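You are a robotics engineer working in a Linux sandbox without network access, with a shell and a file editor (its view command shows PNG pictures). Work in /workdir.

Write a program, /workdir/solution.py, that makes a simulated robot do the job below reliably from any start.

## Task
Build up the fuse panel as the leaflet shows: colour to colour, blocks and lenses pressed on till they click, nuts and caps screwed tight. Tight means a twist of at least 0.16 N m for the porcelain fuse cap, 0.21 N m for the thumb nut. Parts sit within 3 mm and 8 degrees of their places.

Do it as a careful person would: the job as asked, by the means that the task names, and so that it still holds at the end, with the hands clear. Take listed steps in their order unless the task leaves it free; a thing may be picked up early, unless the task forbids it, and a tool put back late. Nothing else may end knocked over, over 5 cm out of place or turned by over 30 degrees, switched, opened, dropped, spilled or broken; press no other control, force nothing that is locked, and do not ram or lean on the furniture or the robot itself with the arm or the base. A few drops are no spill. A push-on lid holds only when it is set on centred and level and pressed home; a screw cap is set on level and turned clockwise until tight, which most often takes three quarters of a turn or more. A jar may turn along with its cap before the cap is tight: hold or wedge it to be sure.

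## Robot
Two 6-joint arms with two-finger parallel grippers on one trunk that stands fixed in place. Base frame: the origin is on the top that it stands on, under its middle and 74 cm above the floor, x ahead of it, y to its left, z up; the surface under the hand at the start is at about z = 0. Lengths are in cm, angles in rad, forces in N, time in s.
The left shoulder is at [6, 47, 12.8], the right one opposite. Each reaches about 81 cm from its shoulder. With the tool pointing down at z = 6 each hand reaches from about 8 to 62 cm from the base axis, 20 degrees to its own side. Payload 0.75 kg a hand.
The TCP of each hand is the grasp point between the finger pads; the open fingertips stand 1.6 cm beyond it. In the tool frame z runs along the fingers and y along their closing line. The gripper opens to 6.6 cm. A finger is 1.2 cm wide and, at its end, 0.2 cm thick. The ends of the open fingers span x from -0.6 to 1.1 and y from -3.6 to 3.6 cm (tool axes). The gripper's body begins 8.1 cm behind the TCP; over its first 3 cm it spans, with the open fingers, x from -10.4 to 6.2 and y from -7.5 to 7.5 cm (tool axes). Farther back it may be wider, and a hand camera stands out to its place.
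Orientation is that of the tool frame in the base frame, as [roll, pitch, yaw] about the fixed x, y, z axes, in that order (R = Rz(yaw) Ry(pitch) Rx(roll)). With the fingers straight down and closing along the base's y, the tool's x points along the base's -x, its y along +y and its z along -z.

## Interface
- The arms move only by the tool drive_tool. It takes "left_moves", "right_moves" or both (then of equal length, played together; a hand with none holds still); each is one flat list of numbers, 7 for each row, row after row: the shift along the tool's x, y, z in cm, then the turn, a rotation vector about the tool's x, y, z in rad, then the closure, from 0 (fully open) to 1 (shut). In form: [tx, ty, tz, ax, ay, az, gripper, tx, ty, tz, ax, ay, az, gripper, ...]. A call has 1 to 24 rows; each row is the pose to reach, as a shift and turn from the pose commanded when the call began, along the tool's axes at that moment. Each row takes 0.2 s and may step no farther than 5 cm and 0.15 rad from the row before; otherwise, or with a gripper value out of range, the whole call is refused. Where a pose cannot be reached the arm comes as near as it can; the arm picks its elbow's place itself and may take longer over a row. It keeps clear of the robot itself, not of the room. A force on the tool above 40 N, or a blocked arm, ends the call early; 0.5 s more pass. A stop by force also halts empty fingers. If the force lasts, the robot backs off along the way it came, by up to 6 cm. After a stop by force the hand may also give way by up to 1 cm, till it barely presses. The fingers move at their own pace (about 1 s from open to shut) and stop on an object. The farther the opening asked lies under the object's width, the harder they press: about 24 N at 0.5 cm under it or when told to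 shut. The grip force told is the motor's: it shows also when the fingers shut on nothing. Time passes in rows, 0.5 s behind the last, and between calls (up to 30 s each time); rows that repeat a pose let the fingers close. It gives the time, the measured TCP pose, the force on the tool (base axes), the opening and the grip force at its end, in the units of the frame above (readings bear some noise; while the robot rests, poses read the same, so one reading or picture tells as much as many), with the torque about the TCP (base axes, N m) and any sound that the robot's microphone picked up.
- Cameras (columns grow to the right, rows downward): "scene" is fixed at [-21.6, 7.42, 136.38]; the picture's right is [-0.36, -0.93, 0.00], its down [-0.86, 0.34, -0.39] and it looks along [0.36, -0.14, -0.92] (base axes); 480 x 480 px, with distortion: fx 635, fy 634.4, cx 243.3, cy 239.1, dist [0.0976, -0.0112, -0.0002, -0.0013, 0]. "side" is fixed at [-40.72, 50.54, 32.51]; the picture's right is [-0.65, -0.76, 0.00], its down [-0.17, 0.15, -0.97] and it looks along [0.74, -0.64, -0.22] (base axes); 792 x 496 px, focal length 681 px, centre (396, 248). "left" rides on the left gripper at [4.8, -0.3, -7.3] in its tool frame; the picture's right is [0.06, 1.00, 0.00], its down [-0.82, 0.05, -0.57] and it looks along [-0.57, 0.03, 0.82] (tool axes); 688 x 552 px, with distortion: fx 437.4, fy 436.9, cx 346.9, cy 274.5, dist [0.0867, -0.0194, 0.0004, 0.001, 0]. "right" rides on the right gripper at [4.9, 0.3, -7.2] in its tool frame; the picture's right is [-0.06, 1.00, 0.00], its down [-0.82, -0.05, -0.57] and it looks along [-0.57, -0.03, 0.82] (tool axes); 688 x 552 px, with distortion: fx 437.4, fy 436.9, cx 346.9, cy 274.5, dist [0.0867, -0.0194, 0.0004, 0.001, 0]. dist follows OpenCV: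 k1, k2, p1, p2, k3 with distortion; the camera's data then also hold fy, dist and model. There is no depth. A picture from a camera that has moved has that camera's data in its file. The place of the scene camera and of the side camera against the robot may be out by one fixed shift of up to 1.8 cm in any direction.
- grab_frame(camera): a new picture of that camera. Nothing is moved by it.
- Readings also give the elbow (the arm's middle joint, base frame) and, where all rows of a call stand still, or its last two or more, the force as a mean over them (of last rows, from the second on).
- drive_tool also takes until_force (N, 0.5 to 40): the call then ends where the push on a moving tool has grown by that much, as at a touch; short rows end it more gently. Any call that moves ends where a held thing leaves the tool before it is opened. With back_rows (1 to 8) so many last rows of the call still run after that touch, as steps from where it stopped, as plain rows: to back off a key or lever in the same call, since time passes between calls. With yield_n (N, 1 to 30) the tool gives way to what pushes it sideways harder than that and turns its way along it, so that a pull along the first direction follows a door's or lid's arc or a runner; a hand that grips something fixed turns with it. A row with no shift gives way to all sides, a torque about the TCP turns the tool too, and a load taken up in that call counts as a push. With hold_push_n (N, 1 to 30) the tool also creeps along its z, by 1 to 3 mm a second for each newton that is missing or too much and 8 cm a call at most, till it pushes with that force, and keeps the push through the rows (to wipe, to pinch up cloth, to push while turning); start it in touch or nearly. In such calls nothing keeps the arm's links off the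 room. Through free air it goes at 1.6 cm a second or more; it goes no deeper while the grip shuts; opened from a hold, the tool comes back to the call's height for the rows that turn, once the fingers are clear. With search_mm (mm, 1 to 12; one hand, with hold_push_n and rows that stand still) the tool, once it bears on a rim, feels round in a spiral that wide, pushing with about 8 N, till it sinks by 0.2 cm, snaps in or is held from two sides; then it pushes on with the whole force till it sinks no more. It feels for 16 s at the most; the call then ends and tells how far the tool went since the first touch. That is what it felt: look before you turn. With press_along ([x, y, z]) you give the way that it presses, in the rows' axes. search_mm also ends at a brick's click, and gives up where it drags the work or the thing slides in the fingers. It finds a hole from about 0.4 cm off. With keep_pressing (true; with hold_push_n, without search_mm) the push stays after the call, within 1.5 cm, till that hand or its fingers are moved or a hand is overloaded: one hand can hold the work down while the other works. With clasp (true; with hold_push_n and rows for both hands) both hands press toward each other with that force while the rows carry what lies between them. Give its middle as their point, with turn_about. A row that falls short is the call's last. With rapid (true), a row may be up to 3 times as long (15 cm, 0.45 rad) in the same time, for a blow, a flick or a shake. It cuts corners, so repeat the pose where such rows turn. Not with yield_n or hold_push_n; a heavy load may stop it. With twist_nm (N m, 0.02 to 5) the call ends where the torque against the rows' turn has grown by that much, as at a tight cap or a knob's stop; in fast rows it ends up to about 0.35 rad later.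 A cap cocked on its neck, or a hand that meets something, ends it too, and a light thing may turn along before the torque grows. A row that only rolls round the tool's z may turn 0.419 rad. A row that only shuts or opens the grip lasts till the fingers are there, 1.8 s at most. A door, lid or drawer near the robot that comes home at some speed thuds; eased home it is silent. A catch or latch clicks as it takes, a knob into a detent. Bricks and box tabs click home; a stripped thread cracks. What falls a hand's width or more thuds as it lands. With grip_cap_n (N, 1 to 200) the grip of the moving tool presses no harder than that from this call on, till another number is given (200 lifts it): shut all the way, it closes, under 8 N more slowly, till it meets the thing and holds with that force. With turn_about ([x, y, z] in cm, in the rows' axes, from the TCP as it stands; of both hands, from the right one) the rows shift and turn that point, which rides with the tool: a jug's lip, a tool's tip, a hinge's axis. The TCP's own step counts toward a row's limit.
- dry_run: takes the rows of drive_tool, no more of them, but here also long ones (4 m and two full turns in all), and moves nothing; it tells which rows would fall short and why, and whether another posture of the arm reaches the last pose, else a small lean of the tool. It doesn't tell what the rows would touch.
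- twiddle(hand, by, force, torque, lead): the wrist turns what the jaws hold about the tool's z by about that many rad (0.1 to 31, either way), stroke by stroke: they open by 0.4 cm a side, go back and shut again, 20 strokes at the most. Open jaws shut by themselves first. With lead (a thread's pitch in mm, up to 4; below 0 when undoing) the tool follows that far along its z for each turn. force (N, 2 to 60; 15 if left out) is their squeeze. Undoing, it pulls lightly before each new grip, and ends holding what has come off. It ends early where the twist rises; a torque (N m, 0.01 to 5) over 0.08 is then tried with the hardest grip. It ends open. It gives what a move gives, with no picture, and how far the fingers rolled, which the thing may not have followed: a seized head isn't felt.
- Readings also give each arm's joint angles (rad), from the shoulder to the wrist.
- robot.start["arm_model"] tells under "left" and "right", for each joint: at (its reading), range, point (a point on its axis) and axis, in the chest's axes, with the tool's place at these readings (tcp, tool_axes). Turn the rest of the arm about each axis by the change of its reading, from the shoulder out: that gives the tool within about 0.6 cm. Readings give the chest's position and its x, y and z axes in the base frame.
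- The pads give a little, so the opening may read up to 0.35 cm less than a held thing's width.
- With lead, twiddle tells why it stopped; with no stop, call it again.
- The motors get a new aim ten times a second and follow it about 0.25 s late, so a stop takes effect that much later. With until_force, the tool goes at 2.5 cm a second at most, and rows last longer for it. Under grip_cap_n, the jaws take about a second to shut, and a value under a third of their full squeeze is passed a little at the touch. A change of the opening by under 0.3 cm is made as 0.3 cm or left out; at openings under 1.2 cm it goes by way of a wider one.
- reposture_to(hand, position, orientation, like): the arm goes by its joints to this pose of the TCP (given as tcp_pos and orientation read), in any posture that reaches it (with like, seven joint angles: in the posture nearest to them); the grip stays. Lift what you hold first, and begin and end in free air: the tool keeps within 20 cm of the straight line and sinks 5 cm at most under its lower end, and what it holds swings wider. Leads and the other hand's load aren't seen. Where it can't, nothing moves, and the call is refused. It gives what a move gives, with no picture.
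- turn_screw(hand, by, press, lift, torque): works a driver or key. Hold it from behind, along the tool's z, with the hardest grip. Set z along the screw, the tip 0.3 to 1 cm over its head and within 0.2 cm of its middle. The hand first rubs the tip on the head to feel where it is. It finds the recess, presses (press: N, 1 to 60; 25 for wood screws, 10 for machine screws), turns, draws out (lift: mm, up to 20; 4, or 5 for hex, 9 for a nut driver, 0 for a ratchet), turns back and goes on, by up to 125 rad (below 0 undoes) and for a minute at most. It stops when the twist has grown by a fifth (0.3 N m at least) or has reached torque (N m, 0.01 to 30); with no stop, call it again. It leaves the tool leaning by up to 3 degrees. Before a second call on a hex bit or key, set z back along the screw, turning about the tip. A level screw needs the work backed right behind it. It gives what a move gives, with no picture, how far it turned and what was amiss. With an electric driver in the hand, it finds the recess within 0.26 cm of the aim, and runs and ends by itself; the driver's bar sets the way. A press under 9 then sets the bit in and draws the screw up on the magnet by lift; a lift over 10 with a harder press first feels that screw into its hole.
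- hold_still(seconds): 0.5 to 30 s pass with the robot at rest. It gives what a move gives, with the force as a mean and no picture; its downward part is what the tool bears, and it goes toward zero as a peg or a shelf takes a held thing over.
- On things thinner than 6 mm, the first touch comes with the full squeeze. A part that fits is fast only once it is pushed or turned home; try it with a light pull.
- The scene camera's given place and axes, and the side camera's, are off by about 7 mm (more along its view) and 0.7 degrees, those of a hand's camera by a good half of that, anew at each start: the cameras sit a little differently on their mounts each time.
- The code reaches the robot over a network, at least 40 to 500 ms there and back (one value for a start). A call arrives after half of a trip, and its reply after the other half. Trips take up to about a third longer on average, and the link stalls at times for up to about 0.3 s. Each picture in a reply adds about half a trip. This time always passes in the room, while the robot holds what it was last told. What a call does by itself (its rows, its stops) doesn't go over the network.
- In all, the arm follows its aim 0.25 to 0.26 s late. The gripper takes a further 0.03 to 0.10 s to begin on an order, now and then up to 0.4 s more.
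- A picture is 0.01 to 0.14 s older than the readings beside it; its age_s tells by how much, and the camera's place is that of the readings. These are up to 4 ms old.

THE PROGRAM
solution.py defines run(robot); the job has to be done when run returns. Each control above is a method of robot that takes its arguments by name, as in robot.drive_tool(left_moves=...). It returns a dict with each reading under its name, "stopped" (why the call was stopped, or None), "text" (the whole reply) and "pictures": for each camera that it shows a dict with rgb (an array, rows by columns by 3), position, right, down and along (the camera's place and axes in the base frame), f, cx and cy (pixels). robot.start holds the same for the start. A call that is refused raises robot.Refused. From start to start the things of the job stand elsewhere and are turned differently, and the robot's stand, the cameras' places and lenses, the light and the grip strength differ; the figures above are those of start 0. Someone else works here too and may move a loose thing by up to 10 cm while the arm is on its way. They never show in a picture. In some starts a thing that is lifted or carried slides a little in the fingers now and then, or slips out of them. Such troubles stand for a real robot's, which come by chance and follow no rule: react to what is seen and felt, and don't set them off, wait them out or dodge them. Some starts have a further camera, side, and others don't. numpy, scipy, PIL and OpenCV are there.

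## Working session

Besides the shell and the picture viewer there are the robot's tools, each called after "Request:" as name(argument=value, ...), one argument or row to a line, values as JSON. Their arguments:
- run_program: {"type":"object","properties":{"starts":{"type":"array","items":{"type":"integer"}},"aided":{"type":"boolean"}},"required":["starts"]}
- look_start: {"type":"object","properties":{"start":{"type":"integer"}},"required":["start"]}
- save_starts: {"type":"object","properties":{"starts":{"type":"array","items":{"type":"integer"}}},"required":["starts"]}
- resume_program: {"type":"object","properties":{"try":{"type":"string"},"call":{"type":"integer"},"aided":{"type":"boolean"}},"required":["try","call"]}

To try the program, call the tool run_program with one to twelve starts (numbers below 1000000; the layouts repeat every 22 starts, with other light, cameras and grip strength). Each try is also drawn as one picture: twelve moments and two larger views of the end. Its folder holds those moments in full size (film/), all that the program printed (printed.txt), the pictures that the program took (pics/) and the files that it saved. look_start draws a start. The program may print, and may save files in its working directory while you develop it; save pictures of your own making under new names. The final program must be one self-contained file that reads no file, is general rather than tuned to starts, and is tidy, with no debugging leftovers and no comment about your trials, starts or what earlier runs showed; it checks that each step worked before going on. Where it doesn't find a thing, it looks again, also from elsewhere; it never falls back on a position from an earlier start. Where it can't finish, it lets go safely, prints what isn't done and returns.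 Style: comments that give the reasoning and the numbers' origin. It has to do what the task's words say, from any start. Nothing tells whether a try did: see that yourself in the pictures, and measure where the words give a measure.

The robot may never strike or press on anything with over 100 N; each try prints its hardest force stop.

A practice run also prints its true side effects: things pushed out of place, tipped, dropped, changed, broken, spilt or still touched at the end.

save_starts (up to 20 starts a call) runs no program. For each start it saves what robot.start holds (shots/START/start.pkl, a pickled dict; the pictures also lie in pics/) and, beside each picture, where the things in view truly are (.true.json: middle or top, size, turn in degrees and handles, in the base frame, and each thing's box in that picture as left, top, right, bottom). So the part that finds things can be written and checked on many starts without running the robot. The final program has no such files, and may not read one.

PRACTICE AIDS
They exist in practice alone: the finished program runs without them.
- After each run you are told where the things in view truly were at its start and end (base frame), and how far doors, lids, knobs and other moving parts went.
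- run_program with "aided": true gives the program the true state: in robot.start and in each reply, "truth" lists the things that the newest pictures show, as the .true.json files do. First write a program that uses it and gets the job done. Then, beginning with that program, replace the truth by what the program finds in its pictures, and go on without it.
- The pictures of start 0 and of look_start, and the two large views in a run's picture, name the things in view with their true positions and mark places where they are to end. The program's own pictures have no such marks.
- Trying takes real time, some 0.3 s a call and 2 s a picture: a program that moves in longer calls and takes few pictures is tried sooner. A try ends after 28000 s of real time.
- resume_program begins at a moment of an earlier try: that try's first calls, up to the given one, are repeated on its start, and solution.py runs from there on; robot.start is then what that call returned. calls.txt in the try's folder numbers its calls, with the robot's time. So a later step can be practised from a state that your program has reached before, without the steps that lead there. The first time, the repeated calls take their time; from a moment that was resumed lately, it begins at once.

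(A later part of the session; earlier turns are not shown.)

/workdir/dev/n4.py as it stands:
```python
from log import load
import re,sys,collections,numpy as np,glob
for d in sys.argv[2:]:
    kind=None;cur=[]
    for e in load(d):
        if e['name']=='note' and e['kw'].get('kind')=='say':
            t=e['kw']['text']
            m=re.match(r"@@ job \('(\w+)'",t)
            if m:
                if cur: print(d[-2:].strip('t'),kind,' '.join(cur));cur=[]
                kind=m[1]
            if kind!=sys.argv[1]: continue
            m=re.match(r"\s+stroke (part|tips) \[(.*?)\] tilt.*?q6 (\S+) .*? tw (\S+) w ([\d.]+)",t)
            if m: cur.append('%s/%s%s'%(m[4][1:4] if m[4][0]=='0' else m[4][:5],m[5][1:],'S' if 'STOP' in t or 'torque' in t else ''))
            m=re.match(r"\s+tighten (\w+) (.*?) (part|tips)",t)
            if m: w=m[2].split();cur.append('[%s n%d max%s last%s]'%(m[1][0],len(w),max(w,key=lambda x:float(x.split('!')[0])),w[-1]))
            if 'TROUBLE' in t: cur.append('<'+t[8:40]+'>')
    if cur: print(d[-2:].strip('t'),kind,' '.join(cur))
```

Request:
run_program(
  starts=[4,9,12,13,14,15,16,17,18,19,20,21],
  aided=true,
)

```text
start 4: the program ran to its end; ended at 2075 s after 1018 calls; force stops 0; side effects: none; picture: runs/014_start4/film.png
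truly, at the start (base frame, cm): fuse panel middle [15.3, -22.6, 3.0], turned 177.0 degrees; cover plate middle [44.5, -20.0, 0.9], turned -90.0 degrees; green gauge ring middle [29.4, 0.6, 0.9], turned -25.0 degrees; green fuse cartridge middle [26.0, -5.8, 2.4], turned -162.0 degrees; red gauge ring middle [52.0, 13.2, 0.9], turned -108.0 degrees; red fuse cartridge middle [48.2, 6.9, 2.4], turned -91.0 degrees; blue gauge ring middle [31.0, -11.3, 0.9], turned 172.0 degrees; blue fuse cartridge middle [20.2, -0.9, 2.4], turned 19.0 degrees; blue terminal block middle [39.7, -44.1, 0.8], turned -102.0 degrees; green terminal block middle [33.3, -31.8, 0.8], turned -117.0 degrees; thumb nut middle [41.7, -49.0, 0.8], turned 93.0 degrees; thumb nut middle [22.8, -36.5, 0.8], turned -57.0 degrees; lamp lens middle [50.7, -38.1, 1.1], turned 178.0 degrees; lamp lens middle [10.2, -35.3, 1.1], turned -57.0 degrees; lamp lens middle [30.0, -50.8, 1.1], turned -41.0 degrees; porcelain fuse cap middle [36.0, 15.2, 2.1], turned 61.0 degrees
truly, at the end (base frame, cm): fuse panel middle [15.2, -22.8, 3.0], turned 176.0 degrees; cover plate middle [15.2, -22.9, 4.9], turned 176.0 degrees; green gauge ring middle [21.4, -26.3, 4.0], turned 20.0 degrees; green fuse cartridge middle [21.5, -26.2, 5.9], turned -125.0 degrees; red gauge ring middle [15.0, -25.9, 4.0], turned 28.0 degrees; red fuse cartridge middle [15.0, -25.9, 5.9], turned -75.0 degrees; blue gauge ring middle [8.5, -25.4, 4.0], turned -178.0 degrees; blue fuse cartridge middle [8.5, -25.4, 5.9], turned 12.0 degrees; blue terminal block middle [25.8, -26.1, 2.6], turned -4.0 degrees; green terminal block middle [4.2, -24.7, 2.6], turned 176.0 degrees; thumb nut middle [4.7, -17.9, 5.2], turned -39.0 degrees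; thumb nut middle [26.2, -19.3, 5.2], turned 67.0 degrees; lamp lens middle [9.0, -18.2, 5.5], turned 23.0 degrees; lamp lens middle [21.9, -19.0, 5.5], turned 91.0 degrees; lamp lens middle [15.4, -18.6, 5.5], turned 49.0 degrees; porcelain fuse cap middle [15.0, -25.8, 6.0], turned 164.0 degrees
clock 2075.0 calls 1018

start 9: the program ran to its end; ended at 2687 s after 1261 calls; force stops 0; side effects: none; picture: runs/014_start9/film.png
truly, at the start (base frame, cm): fuse panel middle [19.7, -24.3, 3.0], turned 171.0 degrees; cover plate middle [44.5, -25.2, 0.9], turned -90.0 degrees; green gauge ring middle [54.8, 2.3, 0.9], turned 172.0 degrees; green fuse cartridge middle [9.4, -11.5, 2.4], turned -176.0 degrees; red gauge ring middle [36.8, -0.3, 0.9], turned -44.0 degrees; red fuse cartridge middle [19.7, 6.9, 2.4], turned 85.0 degrees; blue gauge ring middle [36.2, -6.5, 0.9], turned 116.0 degrees; blue fuse cartridge middle [25.5, 2.2, 2.4], turned 38.0 degrees; blue terminal block middle [45.4, -54.8, 0.8], turned -88.0 degrees; green terminal block middle [20.7, -38.8, 0.8], turned 164.0 degrees; thumb nut middle [40.0, -44.1, 0.8], turned 125.0 degrees; thumb nut middle [31.6, -49.3, 0.8], turned 101.0 degrees; lamp lens middle [47.0, -44.1, 1.1], turned 12.0 degrees; lamp lens middle [18.1, -53.7, 1.1], turned 10.0 degrees; lamp lens middle [23.7, -48.3, 1.1], turned 71.0 degrees; porcelain fuse cap middle [12.6, -1.6, 2.1], turned 128.0 degrees
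truly, at the end (base frame, cm): fuse panel middle [19.8, -24.8, 3.0], turned 171.0 degrees; cover plate middle [19.7, -24.8, 4.9], turned 172.0 degrees; green gauge ring middle [25.7, -28.7, 4.0], turned -101.0 degrees; green fuse cartridge middle [25.7, -28.6, 5.9], turned -166.0 degrees; red gauge ring middle [19.3, -27.7, 4.0], turned -164.0 degrees; red fuse cartridge middle [19.3, -27.6, 5.9], turned 73.0 degrees; blue gauge ring middle [12.9, -26.9, 4.0], turned 172.0 degrees; blue fuse cartridge middle [12.9, -26.7, 5.9], turned 25.0 degrees; blue terminal block middle [30.1, -29.0, 2.6], turned 172.0 degrees; green terminal block middle [8.7, -25.7, 2.6], turned 171.0 degrees; thumb nut middle [31.1, -22.2, 5.2], turned -89.0 degrees; thumb nut middle [9.7, -19.0, 5.1], turned -46.0 degrees; lamp lens middle [20.4, -20.6, 5.5], turned 100.0 degrees; lamp lens middle [14.0, -19.6, 5.5], turned 49.0 degrees; lamp lens middle [26.8, -21.6, 5.5], turned -139.0 degrees; porcelain fuse cap middle [19.3, -27.7, 6.0], turned 34.0 degrees
trouble: the panel is not where it was
trouble: the nut does not get tight
clock 2687.3 calls 1261

start 12: the program ran to its end; ended at 2527 s after 1098 calls; force stops 0; side effects: none; picture: runs/014_start12/film.png
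truly, at the start (base frame, cm): fuse panel middle [22.2, -27.2, 3.0], turned 6.0 degrees; cover plate middle [44.5, -15.0, 0.9], turned -90.0 degrees; green gauge ring middle [23.8, 12.0, 0.9], turned -111.0 degrees; green fuse cartridge middle [49.8, 15.9, 2.4], turned 137.0 degrees; red gauge ring middle [32.5, 6.6, 0.9], turned 143.0 degrees; red fuse cartridge middle [27.1, 27.0, 2.4], turned 4.0 degrees; blue gauge ring middle [35.6, 23.7, 0.9], turned -128.0 degrees; blue fuse cartridge middle [27.4, -2.7, 2.4], turned -175.0 degrees; blue terminal block middle [46.7, -41.9, 0.8], turned 148.0 degrees; green terminal block middle [35.1, -52.3, 0.8], turned -133.0 degrees; thumb nut middle [18.0, -39.2, 0.8], turned -19.0 degrees; thumb nut middle [26.8, -42.9, 0.8], turned -146.0 degrees; lamp lens middle [25.6, -14.6, 1.1], turned -88.0 degrees; lamp lens middle [49.6, -35.3, 1.1], turned -169.0 degrees; lamp lens middle [21.7, -44.6, 1.1], turned -38.0 degrees; porcelain fuse cap middle [49.8, 2.4, 2.1], turned -176.0 degrees
truly, at the end (base frame, cm): fuse panel middle [22.1, -27.2, 3.0], turned 7.0 degrees; cover plate middle [22.1, -27.1, 4.9], turned 7.0 degrees; green gauge ring middle [15.3, -25.0, 4.0], turned -130.0 degrees; green fuse cartridge middle [15.3, -24.9, 5.9], turned 99.0 degrees; red gauge ring middle [21.8, -24.3, 4.0], turned 131.0 degrees; red fuse cartridge middle [21.8, -24.2, 5.9], turned 71.0 degrees; blue gauge ring middle [28.2, -23.5, 4.0], turned 28.0 degrees; blue fuse cartridge middle [28.2, -23.4, 5.9], turned 175.0 degrees; blue terminal block middle [11.1, -25.8, 2.6], turned -173.0 degrees; green terminal block middle [32.5, -23.4, 2.6], turned -173.0 degrees; thumb nut middle [33.3, -30.1, 5.2], turned 42.0 degrees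; thumb nut middle [11.9, -32.6, 5.2], turned -115.0 degrees; lamp lens middle [16.1, -32.1, 5.5], turned -97.0 degrees; lamp lens middle [22.6, -31.4, 5.5], turned 68.0 degrees; lamp lens middle [29.1, -30.6, 5.5], turned 63.0 degrees; porcelain fuse cap middle [28.2, -23.5, 6.0], turned 138.0 degrees
clock 2526.6 calls 1098

start 13: the program ran to its end; ended at 2629 s after 1136 calls; force stops 0; side effects: none; picture: runs/014_start13/film.png
truly, at the start (base frame, cm): fuse panel middle [28.0, -14.9, 3.0], turned -86.0 degrees; cover plate middle [44.5, -15.0, 0.9], turned -90.0 degrees; green gauge ring middle [44.6, 23.4, 0.9], turned -84.0 degrees; green fuse cartridge middle [57.2, 11.7, 2.4], turned -81.0 degrees; red gauge ring middle [25.9, 10.6, 0.9], turned 153.0 degrees; red fuse cartridge middle [53.1, 12.7, 2.4], turned -2.0 degrees; blue gauge ring middle [33.8, 2.3, 0.9], turned -154.0 degrees; blue fuse cartridge middle [50.0, 1.3, 2.4], turned -92.0 degrees; blue terminal block middle [42.4, -34.5, 0.8], turned -107.0 degrees; green terminal block middle [25.8, -48.7, 0.8], turned 108.0 degrees; thumb nut middle [15.1, -10.4, 0.8], turned -172.0 degrees; thumb nut middle [29.2, -37.9, 0.8], turned -166.0 degrees; lamp lens middle [47.3, -40.0, 1.1], turned -34.0 degrees; lamp lens middle [35.4, -41.6, 1.1], turned 140.0 degrees; lamp lens middle [15.4, -31.3, 1.1], turned 19.0 degrees; porcelain fuse cap middle [26.5, 23.0, 2.1], turned -165.0 degrees
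truly, at the end (base frame, cm): fuse panel middle [28.0, -14.7, 3.0], turned -86.0 degrees; cover plate middle [28.0, -14.6, 4.9], turned -86.0 degrees; green gauge ring middle [30.5, -8.1, 4.0], turned 160.0 degrees; green fuse cartridge middle [30.6, -8.1, 6.1], turned 72.0 degrees; red fuse cartridge middle [31.0, -14.5, 5.9], turned -139.0 degrees; blue gauge ring middle [31.3, -21.0, 4.0], turned 90.0 degrees; blue fuse cartridge middle [31.4, -20.9, 5.9], turned 81.0 degrees; blue terminal block middle [29.9, -3.8, 2.6], turned 94.0 degrees; green terminal block middle [31.3, -25.4, 2.6], turned 94.0 degrees; thumb nut middle [24.5, -25.8, 5.2], turned -141.0 degrees; thumb nut middle [23.1, -4.2, 5.2], turned 26.0 degrees; lamp lens middle [24.2, -21.5, 5.5], turned -37.0 degrees; lamp lens middle [23.4, -8.5, 5.5], turned 122.0 degrees; lamp lens middle [23.8, -15.0, 5.5], turned 11.0 degrees; porcelain fuse cap middle [31.0, -14.6, 6.0], turned 104.0 degrees; porcelain fuse cap middle [30.6, -8.1, 6.0], turned 159.0 degrees
trouble: the green cartridge is not home in its place
clock 2629.0 calls 1136

start 14: the program ran to its end; ended at 2429 s after 1084 calls; force stops 0; side effects: none; picture: runs/014_start14/film.png
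truly, at the start (base frame, cm): fuse panel middle [27.5, -15.0, 3.0], turned -90.0 degrees; cover plate middle [44.0, -18.2, 0.9], turned -91.0 degrees; green gauge ring middle [49.1, 19.3, 0.9], turned -103.0 degrees; green fuse cartridge middle [48.7, 2.3, 2.4], turned -165.0 degrees; red gauge ring middle [36.9, 19.1, 0.9], turned -8.0 degrees; red fuse cartridge middle [28.1, 24.2, 2.4], turned -62.0 degrees; blue gauge ring middle [15.7, 13.7, 0.9], turned 19.0 degrees; blue fuse cartridge middle [13.5, -15.7, 2.4], turned 51.0 degrees; blue terminal block middle [33.2, -40.1, 0.8], turned -92.0 degrees; green terminal block middle [27.1, -33.1, 0.8], turned -22.0 degrees; thumb nut middle [43.1, -38.4, 0.8], turned -176.0 degrees; thumb nut middle [16.3, -32.8, 0.8], turned 66.0 degrees; lamp lens middle [41.4, -45.7, 1.1], turned -33.0 degrees; lamp lens middle [16.6, -26.0, 1.1], turned -61.0 degrees; lamp lens middle [26.1, -54.4, 1.1], turned 65.0 degrees; porcelain fuse cap middle [7.5, 6.8, 2.1], turned 99.0 degrees
truly, at the end (base frame, cm): fuse panel middle [27.4, -15.0, 3.0], turned -90.0 degrees; cover plate middle [27.4, -15.1, 4.9], turned -90.0 degrees; green gauge ring middle [30.4, -8.6, 4.0], turned -118.0 degrees; green fuse cartridge middle [30.4, -8.5, 5.9], turned -121.0 degrees; red gauge ring middle [30.4, -15.1, 4.0], turned 42.0 degrees; red fuse cartridge middle [30.4, -14.9, 6.0], turned -87.0 degrees; blue gauge ring middle [30.4, -21.6, 4.0], turned -3.0 degrees; blue fuse cartridge middle [30.4, -21.5, 5.9], turned 39.0 degrees; blue terminal block middle [30.1, -4.2, 2.6], turned 90.0 degrees; green terminal block middle [30.0, -25.8, 2.6], turned -90.0 degrees; thumb nut middle [23.3, -4.2, 5.2], turned -6.0 degrees; thumb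 nut middle [23.2, -25.8, 5.2], turned 132.0 degrees; lamp lens middle [23.3, -8.5, 5.5], turned -44.0 degrees; lamp lens middle [23.2, -15.0, 5.5], turned -16.0 degrees; lamp lens middle [23.2, -21.5, 5.5], turned 37.0 degrees; porcelain fuse cap middle [30.4, -21.5, 6.0], turned 95.0 degrees
clock 2428.8 calls 1084

start 15: the program ran to its end; ended at 2401 s after 1127 calls; force stops 0; side effects: none; picture: runs/014_start15/film.png
truly, at the start (base frame, cm): fuse panel middle [27.7, -18.6, 3.0], turned -90.0 degrees; cover plate middle [44.5, -15.0, 0.9], turned -90.0 degrees; green gauge ring middle [34.6, 24.2, 0.9], turned 131.0 degrees; green fuse cartridge middle [48.6, 3.8, 2.4], turned 49.0 degrees; red gauge ring middle [28.0, 24.4, 0.9], turned -47.0 degrees; red fuse cartridge middle [36.9, 19.5, 2.4], turned 57.0 degrees; blue gauge ring middle [9.0, 16.6, 0.9], turned -63.0 degrees; blue fuse cartridge middle [50.5, 24.8, 2.4], turned 27.0 degrees; blue terminal block middle [13.6, -17.9, 0.8], turned 132.0 degrees; green terminal block middle [48.2, -34.3, 0.8], turned 174.0 degrees; thumb nut middle [22.9, -36.8, 0.8], turned 168.0 degrees; thumb nut middle [28.3, -41.7, 0.8], turned 95.0 degrees; lamp lens middle [6.8, -32.2, 1.1], turned 58.0 degrees; lamp lens middle [49.1, -41.1, 1.1], turned -12.0 degrees; lamp lens middle [31.6, -51.4, 1.1], turned 54.0 degrees; porcelain fuse cap middle [12.8, -4.1, 2.1], turned 156.0 degrees
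truly, at the end (base frame, cm): fuse panel middle [27.6, -18.4, 3.0], turned -90.0 degrees; cover plate middle [27.6, -18.3, 4.9], turned -89.0 degrees; green gauge ring middle [30.5, -11.9, 4.0], turned -124.0 degrees; green fuse cartridge middle [30.6, -11.8, 5.9], turned 22.0 degrees; red gauge ring middle [30.6, -18.5, 4.0], turned -68.0 degrees; red fuse cartridge middle [30.6, -18.4, 5.9], turned 45.0 degrees; blue gauge ring middle [30.6, -24.9, 4.0], turned -47.0 degrees; blue fuse cartridge middle [30.7, -24.8, 5.9], turned 71.0 degrees; blue terminal block middle [30.2, -7.6, 2.6], turned 90.0 degrees; green terminal block middle [30.3, -29.2, 2.6], turned 90.0 degrees; thumb nut middle [23.5, -29.2, 5.2], turned -168.0 degrees; thumb nut middle [23.4, -7.6, 5.2], turned -82.0 degrees; lamp lens middle [23.5, -24.9, 5.5], turned 28.0 degrees; lamp lens middle [23.4, -11.9, 5.5], turned -36.0 degrees; lamp lens middle [23.4, -18.4, 5.5], turned -177.0 degrees; porcelain fuse cap middle [30.7, -24.9, 6.0], turned 100.0 degrees
clock 2400.9 calls 1127

start 16: the program ran to its end; ended at 2784 s after 1221 calls; force stops 0; side effects: none; picture: runs/014_start16/film.png
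truly, at the start (base frame, cm): fuse panel middle [15.5, -19.0, 3.0], turned -1.0 degrees; cover plate middle [39.5, -10.0, 0.9], turned -90.0 degrees; green gauge ring middle [16.7, 16.4, 0.9], turned -59.0 degrees; green fuse cartridge middle [3.1, 19.8, 2.4], turned -70.0 degrees; red gauge ring middle [28.9, 24.4, 0.9], turned 80.0 degrees; red fuse cartridge middle [10.0, 16.7, 2.4], turned 72.0 degrees; blue gauge ring middle [19.1, 5.6, 0.9], turned -62.0 degrees; blue fuse cartridge middle [23.8, 15.9, 2.4], turned 169.0 degrees; blue terminal block middle [2.2, -33.0, 0.8], turned 59.0 degrees; green terminal block middle [25.1, -43.0, 0.8], turned -140.0 degrees; thumb nut middle [36.4, -29.7, 0.8], turned -77.0 degrees; thumb nut middle [36.9, -35.3, 0.8], turned 84.0 degrees; lamp lens middle [44.4, -33.5, 1.1], turned 147.0 degrees; lamp lens middle [26.7, -37.0, 1.1], turned -47.0 degrees; lamp lens middle [13.6, -32.6, 1.1], turned -50.0 degrees; porcelain fuse cap middle [16.7, -2.5, 2.1], turned 178.0 degrees
truly, at the end (base frame, cm): fuse panel middle [15.4, -19.0, 3.0], turned -1.0 degrees; cover plate middle [15.5, -19.0, 4.9], turned -1.0 degrees; green gauge ring middle [9.0, -16.0, 4.0], turned -110.0 degrees; green fuse cartridge middle [9.0, -15.9, 5.9], turned -129.0 degrees; red gauge ring middle [15.5, -16.0, 4.0], turned 79.0 degrees; red fuse cartridge middle [15.5, -15.9, 6.0], turned 69.0 degrees; blue gauge ring middle [22.0, -16.0, 4.0], turned 14.0 degrees; blue fuse cartridge middle [22.0, -15.9, 5.9], turned -133.0 degrees; blue terminal block middle [4.7, -16.2, 2.6], turned 179.0 degrees; green terminal block middle [26.3, -16.5, 2.6], turned 179.0 degrees; thumb nut middle [4.6, -23.0, 5.2], turned -100.0 degrees; thumb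 nut middle [26.2, -23.3, 5.2], turned -157.0 degrees; lamp lens middle [15.4, -23.2, 5.5], turned -3.0 degrees; lamp lens middle [8.9, -23.1, 5.5], turned 12.0 degrees; lamp lens middle [21.9, -23.3, 5.5], turned 12.0 degrees; porcelain fuse cap middle [22.0, -16.1, 6.0], turned 29.0 degrees
trouble: a part slipped out of the right hand
trouble: a part slipped out of the right hand
trouble: a part slipped out of the right hand
clock 2784.1 calls 1221

start 17: the program ran to its end; ended at 2237 s after 1093 calls; force stops 0; side effects: none; picture: runs/014_start17/film.png
truly, at the start (base frame, cm): fuse panel middle [28.5, -13.7, 3.0], turned -91.0 degrees; cover plate middle [45.0, -15.0, 0.9], turned -91.0 degrees; green gauge ring middle [45.8, 23.6, 0.9], turned 176.0 degrees; green fuse cartridge middle [25.2, 7.9, 2.4], turned -94.0 degrees; red gauge ring middle [26.3, 25.3, 0.9], turned -75.0 degrees; red fuse cartridge middle [37.3, 6.6, 2.4], turned -28.0 degrees; blue gauge ring middle [30.4, 11.3, 0.9], turned 39.0 degrees; blue fuse cartridge middle [7.9, 14.8, 2.4], turned 110.0 degrees; blue terminal block middle [34.0, -37.7, 0.8], turned 57.0 degrees; green terminal block middle [35.5, -43.9, 0.8], turned -27.0 degrees; thumb nut middle [24.9, -34.1, 0.8], turned -118.0 degrees; thumb nut middle [4.0, -30.5, 0.8], turned 8.0 degrees; lamp lens middle [13.1, -27.6, 1.1], turned -15.0 degrees; lamp lens middle [48.4, -40.6, 1.1], turned -180.0 degrees; lamp lens middle [45.2, -44.7, 1.1], turned -36.0 degrees; porcelain fuse cap middle [15.6, -1.8, 2.1], turned 116.0 degrees
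truly, at the end (base frame, cm): fuse panel middle [28.6, -13.4, 3.0], turned -91.0 degrees; cover plate middle [28.7, -13.4, 4.9], turned -91.0 degrees; green gauge ring middle [31.7, -7.0, 4.0], turned 132.0 degrees; green fuse cartridge middle [31.8, -7.0, 6.1], turned -132.0 degrees; red gauge ring middle [31.6, -13.5, 4.0], turned -73.0 degrees; red fuse cartridge middle [31.6, -13.4, 5.9], turned 105.0 degrees; blue gauge ring middle [31.5, -20.0, 4.0], turned 48.0 degrees; blue fuse cartridge middle [31.6, -19.9, 5.9], turned 93.0 degrees; blue terminal block middle [31.4, -2.7, 2.6], turned 90.0 degrees; green terminal block middle [31.1, -24.3, 2.6], turned 89.0 degrees; thumb nut middle [24.6, -2.6, 5.2], turned 33.0 degrees; thumb nut middle [24.3, -24.2, 5.2], turned -61.0 degrees; lamp lens middle [24.4, -13.4, 5.5], turned -26.0 degrees; lamp lens middle [24.3, -19.9, 5.5], turned -132.0 degrees; lamp lens middle [24.5, -6.9, 5.5], turned -33.0 degrees; porcelain fuse cap middle [31.5, -20.0, 6.1], turned -94.0 degrees
clock 2237.1 calls 1093

start 18: the program ran to its end; ended at 2423 s after 986 calls; force stops 0; side effects: none; picture: runs/014_start18/film.png
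truly, at the start (base frame, cm): fuse panel middle [19.6, -28.1, 3.0], turned 175.0 degrees; cover plate middle [44.8, -15.8, 0.9], turned -91.0 degrees; green gauge ring middle [23.8, -8.4, 0.9], turned -123.0 degrees; green fuse cartridge middle [19.2, -17.1, 2.4], turned -34.0 degrees; red gauge ring middle [36.2, 17.7, 0.9], turned 96.0 degrees; red fuse cartridge middle [30.3, 0.2, 2.4], turned -28.0 degrees; blue gauge ring middle [49.3, 4.0, 0.9], turned -55.0 degrees; blue fuse cartridge middle [22.3, 28.6, 2.4], turned 13.0 degrees; blue terminal block middle [43.6, -52.6, 0.8], turned -135.0 degrees; green terminal block middle [44.2, -34.9, 0.8], turned -173.0 degrees; thumb nut middle [38.3, -40.0, 0.8], turned -138.0 degrees; thumb nut middle [36.9, -49.0, 0.8], turned -89.0 degrees; lamp lens middle [49.8, -33.6, 1.1], turned -26.0 degrees; lamp lens middle [21.1, -52.8, 1.1], turned -171.0 degrees; lamp lens middle [22.6, -42.2, 1.1], turned 20.0 degrees; porcelain fuse cap middle [22.5, 14.6, 2.1], turned 11.0 degrees
truly, at the end (base frame, cm): fuse panel middle [19.7, -27.9, 3.0], turned 175.0 degrees; cover plate middle [19.7, -27.9, 4.9], turned 175.0 degrees; green gauge ring middle [25.8, -31.6, 4.0], turned -84.0 degrees; green fuse cartridge middle [25.9, -31.5, 5.9], turned 5.0 degrees; red gauge ring middle [19.3, -31.0, 4.0], turned 63.0 degrees; red fuse cartridge middle [19.4, -30.9, 5.9], turned -43.0 degrees; blue gauge ring middle [12.9, -30.4, 4.0], turned -87.0 degrees; blue fuse cartridge middle [12.9, -30.3, 5.9], turned 11.0 degrees; blue terminal block middle [30.2, -31.5, 2.6], turned -5.0 degrees; green terminal block middle [8.7, -29.6, 2.6], turned 175.0 degrees; thumb nut middle [30.8, -24.7, 5.2], turned -34.0 degrees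; thumb nut middle [9.3, -22.8, 5.2], turned 129.0 degrees; lamp lens middle [20.0, -23.8, 5.5], turned -132.0 degrees; lamp lens middle [13.6, -23.2, 5.5], turned -140.0 degrees; lamp lens middle [26.5, -24.3, 5.5], turned 160.0 degrees; porcelain fuse cap middle [19.4, -30.9, 6.0], turned 114.0 degrees
clock 2422.4 calls 986

start 19: the program ran to its end; ended at 2409 s after 1139 calls; force stops 0; side effects: none; picture: runs/014_start19/film.png
truly, at the start (base frame, cm): fuse panel middle [28.7, -14.4, 3.0], turned -90.0 degrees; cover plate middle [44.5, -15.0, 0.9], turned -90.0 degrees; green gauge ring middle [49.7, 2.8, 0.9], turned -93.0 degrees; green fuse cartridge middle [22.6, 1.8, 2.4], turned 86.0 degrees; red gauge ring middle [18.1, 14.1, 0.9], turned -48.0 degrees; red fuse cartridge middle [22.5, 6.3, 2.4], turned -69.0 degrees; blue gauge ring middle [55.4, 21.2, 0.9], turned -86.0 degrees; blue fuse cartridge middle [32.6, 22.2, 2.4], turned -171.0 degrees; blue terminal block middle [34.1, -33.6, 0.8], turned -122.0 degrees; green terminal block middle [38.2, -45.5, 0.8], turned 11.0 degrees; thumb nut middle [16.0, -34.7, 0.8], turned -64.0 degrees; thumb nut middle [19.9, -49.2, 0.8], turned 97.0 degrees; lamp lens middle [45.5, -33.8, 1.1], turned 12.0 degrees; lamp lens middle [15.9, -16.0, 1.1], turned 28.0 degrees; lamp lens middle [43.0, -38.5, 1.1], turned -5.0 degrees; porcelain fuse cap middle [10.3, -6.9, 2.1], turned 73.0 degrees
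truly, at the end (base frame, cm): fuse panel middle [28.7, -14.2, 3.0], turned -90.0 degrees; cover plate middle [28.7, -14.1, 4.9], turned -90.0 degrees; green gauge ring middle [31.6, -7.7, 4.0], turned 58.0 degrees; green fuse cartridge middle [31.7, -7.6, 5.9], turned 70.0 degrees; red gauge ring middle [31.6, -14.3, 4.0], turned 11.0 degrees; red fuse cartridge middle [31.7, -14.2, 5.9], turned -98.0 degrees; blue gauge ring middle [31.6, -20.8, 4.0], turned -1.0 degrees; blue fuse cartridge middle [31.6, -20.7, 5.9], turned -180.0 degrees; blue terminal block middle [31.3, -3.4, 2.6], turned -90.0 degrees; green terminal block middle [31.2, -25.0, 2.6], turned 90.0 degrees; thumb nut middle [24.5, -3.4, 5.2], turned 40.0 degrees; thumb nut middle [24.4, -25.0, 5.2], turned -156.0 degrees; lamp lens middle [24.5, -14.2, 5.5], turned 56.0 degrees; lamp lens middle [24.4, -20.7, 5.5], turned 36.0 degrees; lamp lens middle [24.5, -7.7, 5.5], turned -20.0 degrees; porcelain fuse cap middle [31.6, -20.7, 6.0], turned -76.0 degrees
trouble: the robot itself is in the way of the right hand
trouble: the orange lens is not home in its place
trouble: something is in the way of the right hand
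clock 2408.5 calls 1139

start 20: the program ran to its end; ended at 2305 s after 1140 calls; force stops 0; side effects: none; picture: runs/014_start20/film.png
truly, at the start (base frame, cm): fuse panel middle [27.5, -10.0, 3.0], turned -90.0 degrees; cover plate middle [44.2, -9.8, 0.9], turned -89.0 degrees; green gauge ring middle [34.0, 7.2, 0.9], turned -120.0 degrees; green fuse cartridge middle [12.3, 22.5, 2.4], turned 136.0 degrees; red gauge ring middle [16.8, 0.0, 0.9], turned 77.0 degrees; red fuse cartridge middle [49.2, 9.9, 2.4], turned 78.0 degrees; blue gauge ring middle [34.2, 24.7, 0.9], turned 129.0 degrees; blue fuse cartridge middle [58.0, 14.7, 2.4], turned 144.0 degrees; blue terminal block middle [37.7, -43.6, 0.8], turned 140.0 degrees; green terminal block middle [34.3, -29.5, 0.8], turned -167.0 degrees; thumb nut middle [56.1, -35.3, 0.8], turned 121.0 degrees; thumb nut middle [40.1, -30.7, 0.8], turned -76.0 degrees; lamp lens middle [47.0, -31.3, 1.1], turned -41.0 degrees; lamp lens middle [14.6, -34.7, 1.1], turned -42.0 degrees; lamp lens middle [24.1, -35.1, 1.1], turned 160.0 degrees; porcelain fuse cap middle [24.6, 23.8, 2.1], turned -8.0 degrees
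truly, at the end (base frame, cm): fuse panel middle [27.5, -9.9, 3.0], turned -90.0 degrees; cover plate middle [27.5, -9.8, 4.9], turned -90.0 degrees; green gauge ring middle [30.4, -3.5, 4.0], turned -83.0 degrees; green fuse cartridge middle [30.4, -3.4, 5.9], turned 117.0 degrees; red gauge ring middle [30.5, -9.9, 4.0], turned 113.0 degrees; red fuse cartridge middle [30.5, -9.8, 5.9], turned 73.0 degrees; blue gauge ring middle [30.4, -16.5, 4.0], turned 112.0 degrees; blue fuse cartridge middle [30.4, -16.4, 5.9], turned 44.0 degrees; blue terminal block middle [30.1, 0.9, 2.6], turned 90.0 degrees; green terminal block middle [30.1, -20.7, 2.6], turned 90.0 degrees; thumb nut middle [23.3, -20.7, 5.2], turned -63.0 degrees; thumb nut middle [23.3, 0.9, 5.2], turned 82.0 degrees; lamp lens middle [23.3, -16.4, 5.5], turned 28.0 degrees; lamp lens middle [23.3, -9.9, 5.5], turned -6.0 degrees; lamp lens middle [23.3, -3.4, 5.5], turned 123.0 degrees; porcelain fuse cap middle [30.5, -3.4, 6.0], turned 140.0 degrees
trouble: the robot itself is in the way of the right hand
clock 2305.2 calls 1140

start 21: the program ran to its end; ended at 2263 s after 1100 calls; force stops 0; side effects: none; picture: runs/014_start21/film.png
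truly, at the start (base frame, cm): fuse panel middle [28.2, -13.2, 3.0], turned -89.0 degrees; cover plate middle [44.8, -22.9, 0.9], turned 86.0 degrees; green gauge ring middle [41.7, -4.7, 0.9], turned -143.0 degrees; green fuse cartridge middle [50.2, 8.9, 2.4], turned 14.0 degrees; red gauge ring middle [30.5, 24.4, 0.9], turned -20.0 degrees; red fuse cartridge middle [50.2, 17.1, 2.4], turned -63.0 degrees; blue gauge ring middle [14.2, -5.3, 0.9], turned 39.0 degrees; blue fuse cartridge middle [16.1, 3.8, 2.4], turned -64.0 degrees; blue terminal block middle [20.4, -45.3, 0.8], turned 155.0 degrees; green terminal block middle [33.5, -34.0, 0.8], turned 170.0 degrees; thumb nut middle [47.3, -43.5, 0.8], turned 66.0 degrees; thumb nut middle [15.4, -36.0, 0.8], turned -166.0 degrees; lamp lens middle [42.4, -42.0, 1.1], turned -64.0 degrees; lamp lens middle [27.0, -32.8, 1.1], turned -140.0 degrees; lamp lens middle [37.8, -53.1, 1.1], turned -9.0 degrees; porcelain fuse cap middle [15.1, -16.1, 2.1], turned -115.0 degrees
truly, at the end (base frame, cm): fuse panel middle [28.2, -13.1, 3.0], turned -89.0 degrees; cover plate middle [28.3, -13.0, 4.9], turned -89.0 degrees; green gauge ring middle [31.0, -6.6, 4.0], turned -129.0 degrees; green fuse cartridge middle [31.0, -6.5, 5.9], turned -8.0 degrees; red gauge ring middle [31.1, -13.1, 4.0], turned -81.0 degrees; red fuse cartridge middle [31.2, -13.0, 5.9], turned -80.0 degrees; blue fuse cartridge middle [31.4, -19.5, 6.0], turned -84.0 degrees; blue terminal block middle [30.6, -2.2, 2.6], turned 91.0 degrees; green terminal block middle [30.9, -23.8, 2.6], turned -89.0 degrees; thumb nut middle [23.8, -2.4, 5.2], turned 89.0 degrees; thumb nut middle [24.2, -24.0, 5.2], turned -94.0 degrees; lamp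 lens middle [23.8, -6.7, 5.5], turned -78.0 degrees; lamp lens middle [24.0, -13.2, 5.5], turned -137.0 degrees; lamp lens middle [24.1, -19.7, 5.5], turned 127.0 degrees; porcelain fuse cap middle [31.2, -13.0, 6.0], turned -78.0 degrees; porcelain fuse cap middle [31.0, -6.5, 6.0], turned 117.0 degrees
trouble: the robot itself is in the way of the right hand
clock 2262.6 calls 1100
```

```bash
cd /workdir/dev; python3 n3.py ../runs/014_start* | cut -c1-400; python3 n4.py nut ../runs/014_start* | cut -c1-420; python3 n4.py cap ../runs/014_start* | grep -v "^[0-9]* cap [^[<]*\[T[^[<]*$" | cut -c1-400
```

```text
block seen z [0.02 0.06 0.12 0.19 0.34] Counter({1.5: 24, 1.6: 1})
ring seen z [-0.02  0.    0.02  0.03  0.1 ] Counter({3.1: 37})
cartridge seen z [0.08 0.09 0.14 0.27 0.54] Counter({3.5: 35, 3.6: 6, 3.8: 4})
cover seen z [-0.03 -0.02  0.02  0.04  0.07] Counter({4.0: 12})
nut seen z [-0.07 -0.05  0.    0.07  0.1 ] Counter({4.4: 25})
lens seen z [-0.13 -0.05  0.02  0.07  0.15] Counter({4.5: 36, 4.6: 2})
cap seen z [0.04 0.06 0.08 0.12 0.14] Counter({None: 24, 3.1: 11, 3.2: 1})
ring

cartridge
12> 10:4.11 13:4.02 16:3.73 19:3.44 22:3.43 seen 0.11 true 3.5
12> 10:4.06 13:4.05 16:3.95 19:3.64 22:3.4 25:3.37 seen 0.19 true 3.5
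12> 10:4.09 13:4.09 16:3.92 19:3.55 22:3.36 25:3.34 seen 0.19 true 3.5
13> 10:3.8 13:3.8 16:3.77 19:3.69 seen 0.45 true 3.6
13> 10:3.59 13:3.58 seen 0.41 true 3.8
13> 10:4.24 13:4.23 16:4.2 19:3.86 22:3.41 25:3.06 seen 0.16 true 3.5
13> 10:4.22 13:4.05 16:3.66 19:3.55 22:3.53 seen 0.12 true 3.5
14> 10:3.95 13:3.49 16:3.28 seen 0.13 true 3.5
14> 10:4.04 13:3.77 16:3.4 19:3.38 seen 0.12 true 3.5
14> 10:3.74 13:3.3 16:3.29 seen 0.12 true 3.5
15> 10:4.15 13:4.07 16:3.67 19:3.51 22:3.49 seen 0.16 true 3.5
15> 10:4.12 13:4.08 16:4.06 19:3.82 22:3.46 25:3.17 seen 0.09 true 3.5
15> 10:4.05 13:3.63 16:3.4 19:3.39 seen 0.13 true 3.5
16> 10:3.9 13:3.65 16:3.44 19:3.42 seen 0.17 true 3.5
16> 10:4.09 13:3.94 16:3.5 19:3.49 seen 0.13 true 3.5
16> 10:3.92 13:3.85 16:3.63 19:3.48 22:3.47 seen 0.18 true 3.5
17> 10:3.72 13:3.68 seen 0.54 true 3.8
17> 10:4.13 13:4.13 16:3.97 19:3.63 22:3.43 25:3.41 seen 0.13 true 3.5
17> 10:3.97 13:3.5 16:3.49 seen 0.14 true 3.5
18> 10:3.99 13:3.95 16:3.8 19:3.39 22:3.31 seen 0.08 true 3.5
18> 10:3.98 13:3.78 16:3.44 19:3.44 seen 0.12 true 3.5
18> 10:3.92 13:3.78 16:3.51 19:3.4 22:3.39 seen 0.08 true 3.5
19> 10:3.99 13:3.79 16:3.48 19:3.38 22:3.36 seen 0.15 true 3.5
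19> 10:4.2 13:4.18 16:4.16 19:3.76 22:3.48 25:3.2 seen 0.15 true 3.5
19> 10:4.16 13:4.16 16:4.13 19:3.82 22:3.44 25:3.12 seen 0.13 true 3.5
20> 10:3.79 13:3.38 16:3.37 seen 0.14 true 3.5
20> 10:3.88 13:3.45 16:3.44 seen 0.11 true 3.5
20> 10:4.1 13:4.09 16:3.97 19:3.53 22:3.33 25:3.28 seen 0.11 true 3.5
21> 10:4.11 13:3.77 16:3.49 19:3.47 seen 0.21 true 3.5
21> 10:4.16 13:3.98 16:3.68 19:3.45 22:3.41 seen 0.12 true 3.5
21> 10:3.93 13:3.54 16:3.54 seen 0.09 true 3.5
4> 10:4.03 13:4.01 16:3.87 19:3.42 22:3.32 seen 0.09 true 3.5
4> 10:4.1 13:4.01 16:3.77 19:3.46 22:3.37 seen 0.17 true 3.5
4> 10:4.03 13:3.91 16:3.57 19:3.39 22:3.37 seen 0.11 true 3.5
9> 10:4.01 13:3.9 16:3.6 19:3.49 22:3.47 seen 0.18 true 3.5
9> 10:4.17 13:4.03 16:3.71 19:3.52 22:3.51 seen 0.20 true 3.5
9> 10:4.19 13:4.19 16:3.95 19:3.56 22:3.53 seen 0.10 true 3.5
cover

12 nut .10/.69 .00/.69 .07/.69 .11/.69 .00/.69 .02/.69 .02/.69 -0.22/.69S [T n5 max0.47 last0.47]
12 nut .03/.88 .05/.78 .06/.69 .05/.69 .00/.69 .09/.69 -0.28/.69S [T n21 max0.44 last0.44]
13 nut .06/.90 -0.01/.68 .06/.68 .00/.68 .03/.68 .01/.68 -0.05/.68S [T n3 max0.43 last0.43]
13 nut .13/.68 .04/.68 .02/.68 .06/.68 .07/.68 .06/.68 .03/.68 -0.07/.70S [T n3 max0.52 last0.52]
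14 nut .02/.69 .06/.69 .05/.69 .01/.69 .04/.69 .12/.69 -0.16/.69S [T n18 max0.49 last0.49]
14 nut .06/.69 .04/.69 .06/.69 .03/.69 .10/.69 .10/.69 .03/.69 -0.08/.69S [T n3 max0.54 last0.54]
15 nut .07/.69 .04/.69 .04/.69 .02/.69 .04/.69 .02/.69 -0.08/.69S [T n5 max0.50 last0.50]
15 nut .03/.69 .09/.69 .08/.69 .07/.69 .08/.69 .08/.69 -0.00/.69 -0.34/.69S [T n4 max0.48 last0.48]
16 nut .11/.70 .06/.70 .08/.70 .11/.70 .05/.70 .01/.70 .04/.70 -0.02/.70S [T n5 max0.49 last0.49]
16 nut .06/.70 .11/.70 .03/.70 .06/.70 .03/.70 .05/.70 -0.05/.70 -0.10/.70S [T n6 max0.42 last0.42]
17 nut .07/.69 .08/.69 .07/.69 .08/.69 .07/.69 .05/.69 -0.17/.69S [T n21 max0.49 last0.49]
17 nut .11/.69 .06/.69 .07/.69 .05/.69 .02/.69 .07/.69 .04/.69 -0.30/.69S [T n4 max0.47 last0.47]
18 nut .04/.70 .01/.66 .05/.66 .04/.66 .10/.66 .05/.66 -0.03/.66 -0.27/.66S [T n4 max0.40 last0.39]
18 nut .02/.66 .08/.66 .05/.66 .03/.66 .02/.66 .08/.66 -0.04/.66S [T n3 max0.45 last0.45]
19 nut <the robot itself is in the way o> .03/.69 .04/.69 .06/.69 .05/.69 -0.01/.69 .02/.69 .18/.82 -0.17/.88S [T n4 max0.42 last0.40]
19 nut .07/.69 .06/.69 .05/.69 .08/.69 .07/.69 .03/.69 -0.00/.69 -0.02/.69S [T n4 max0.54 last0.54]
20 nut .13/.70 .10/.67 .06/.67 .08/.67 .06/.67 .09/.67 -0.09/.70S [T n20 max0.49 last0.49]
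20 nut .09/.67 .09/.67 .08/.67 .04/.67 -0.01/.67 .03/.67 .08/.67 -0.18/.70S [T n4 max0.46 last0.46]
21 nut .07/.68 .05/.68 .03/.68 .02/.68 .07/.68 .07/.68 .05/.68 -0.07/.70S [T n3 max0.44 last0.44]
21 nut .04/.88 .04/.68 -0.01/.68 .04/.68 .05/.68 .01/.68 .01/.68 -0.19/.70S [T n4 max0.58 last0.57]
4 nut .04/.88 .06/.88 .05/.67 .02/.67 .07/.70 .10/.67 -0.16/.67S [F n14 max0.35 last-0.01] -0.06/.82S [T n3 max0.47 last0.47]
4 nut .01/.88 .04/.88 .00/.82 .05/.67 .09/.67 .03/.67 -0.16/.67S [T n4 max0.44 last0.44]
9 nut .10/.69 .03/.69 .02/.69 .03/.69 .03/.69 .07/.69 -0.14/.69S [T n3 max0.43 last0.43]
9 nut .06/.69 .02/.69 .05/.69 .02/.69 -0.02/.69 -0.00/.69 .11/.66 -0.31/.69S [F n2 max0.11 last0.11] -0.16/.85S [F n2 max0.16 last0.16] -0.14/.85S [F n2 max0.37 last0.37] -0.14/.82S [F n2 max0.39 last0.39] -0.11/.82S [F n2 max0.51 last0.51] .11/.78S [F n2 max0.49 last0.49] .04/.75S [F n2 max0.51 last0.51] .06/.75S [F n2 max0.55 last0.55] -0.04/.78S [F n2 max0.58 last0.58] -0.02/.75S [F n2 max0.35 last0.35] .01/.72S [
16 cap <a part slipped out of the right > .05/.11 .07/.03 .07/.00 -0.34/.11S [T n4 max0.38 last0.38]
16 cap <a part slipped out of the right > .07/.00 .06/.03 .09/.07 -0.33/.00S [T n4 max0.35 last0.32]
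19 cap <something is in the way of the r> .08/.97 .06/.06 .05/.10 -0.18/.97S [T n4 max0.34 last0.32]
20 cap <the robot itself is in the way o> .12/.03 .08/.00 .02/.08 -0.37/.98S [T n4 max0.59 last0.57]
21 cap <the robot itself is in the way o> .04/.98 .09/.04 .07/.08 -0.38/.10S [T n4 max0.36 last0.36]
```

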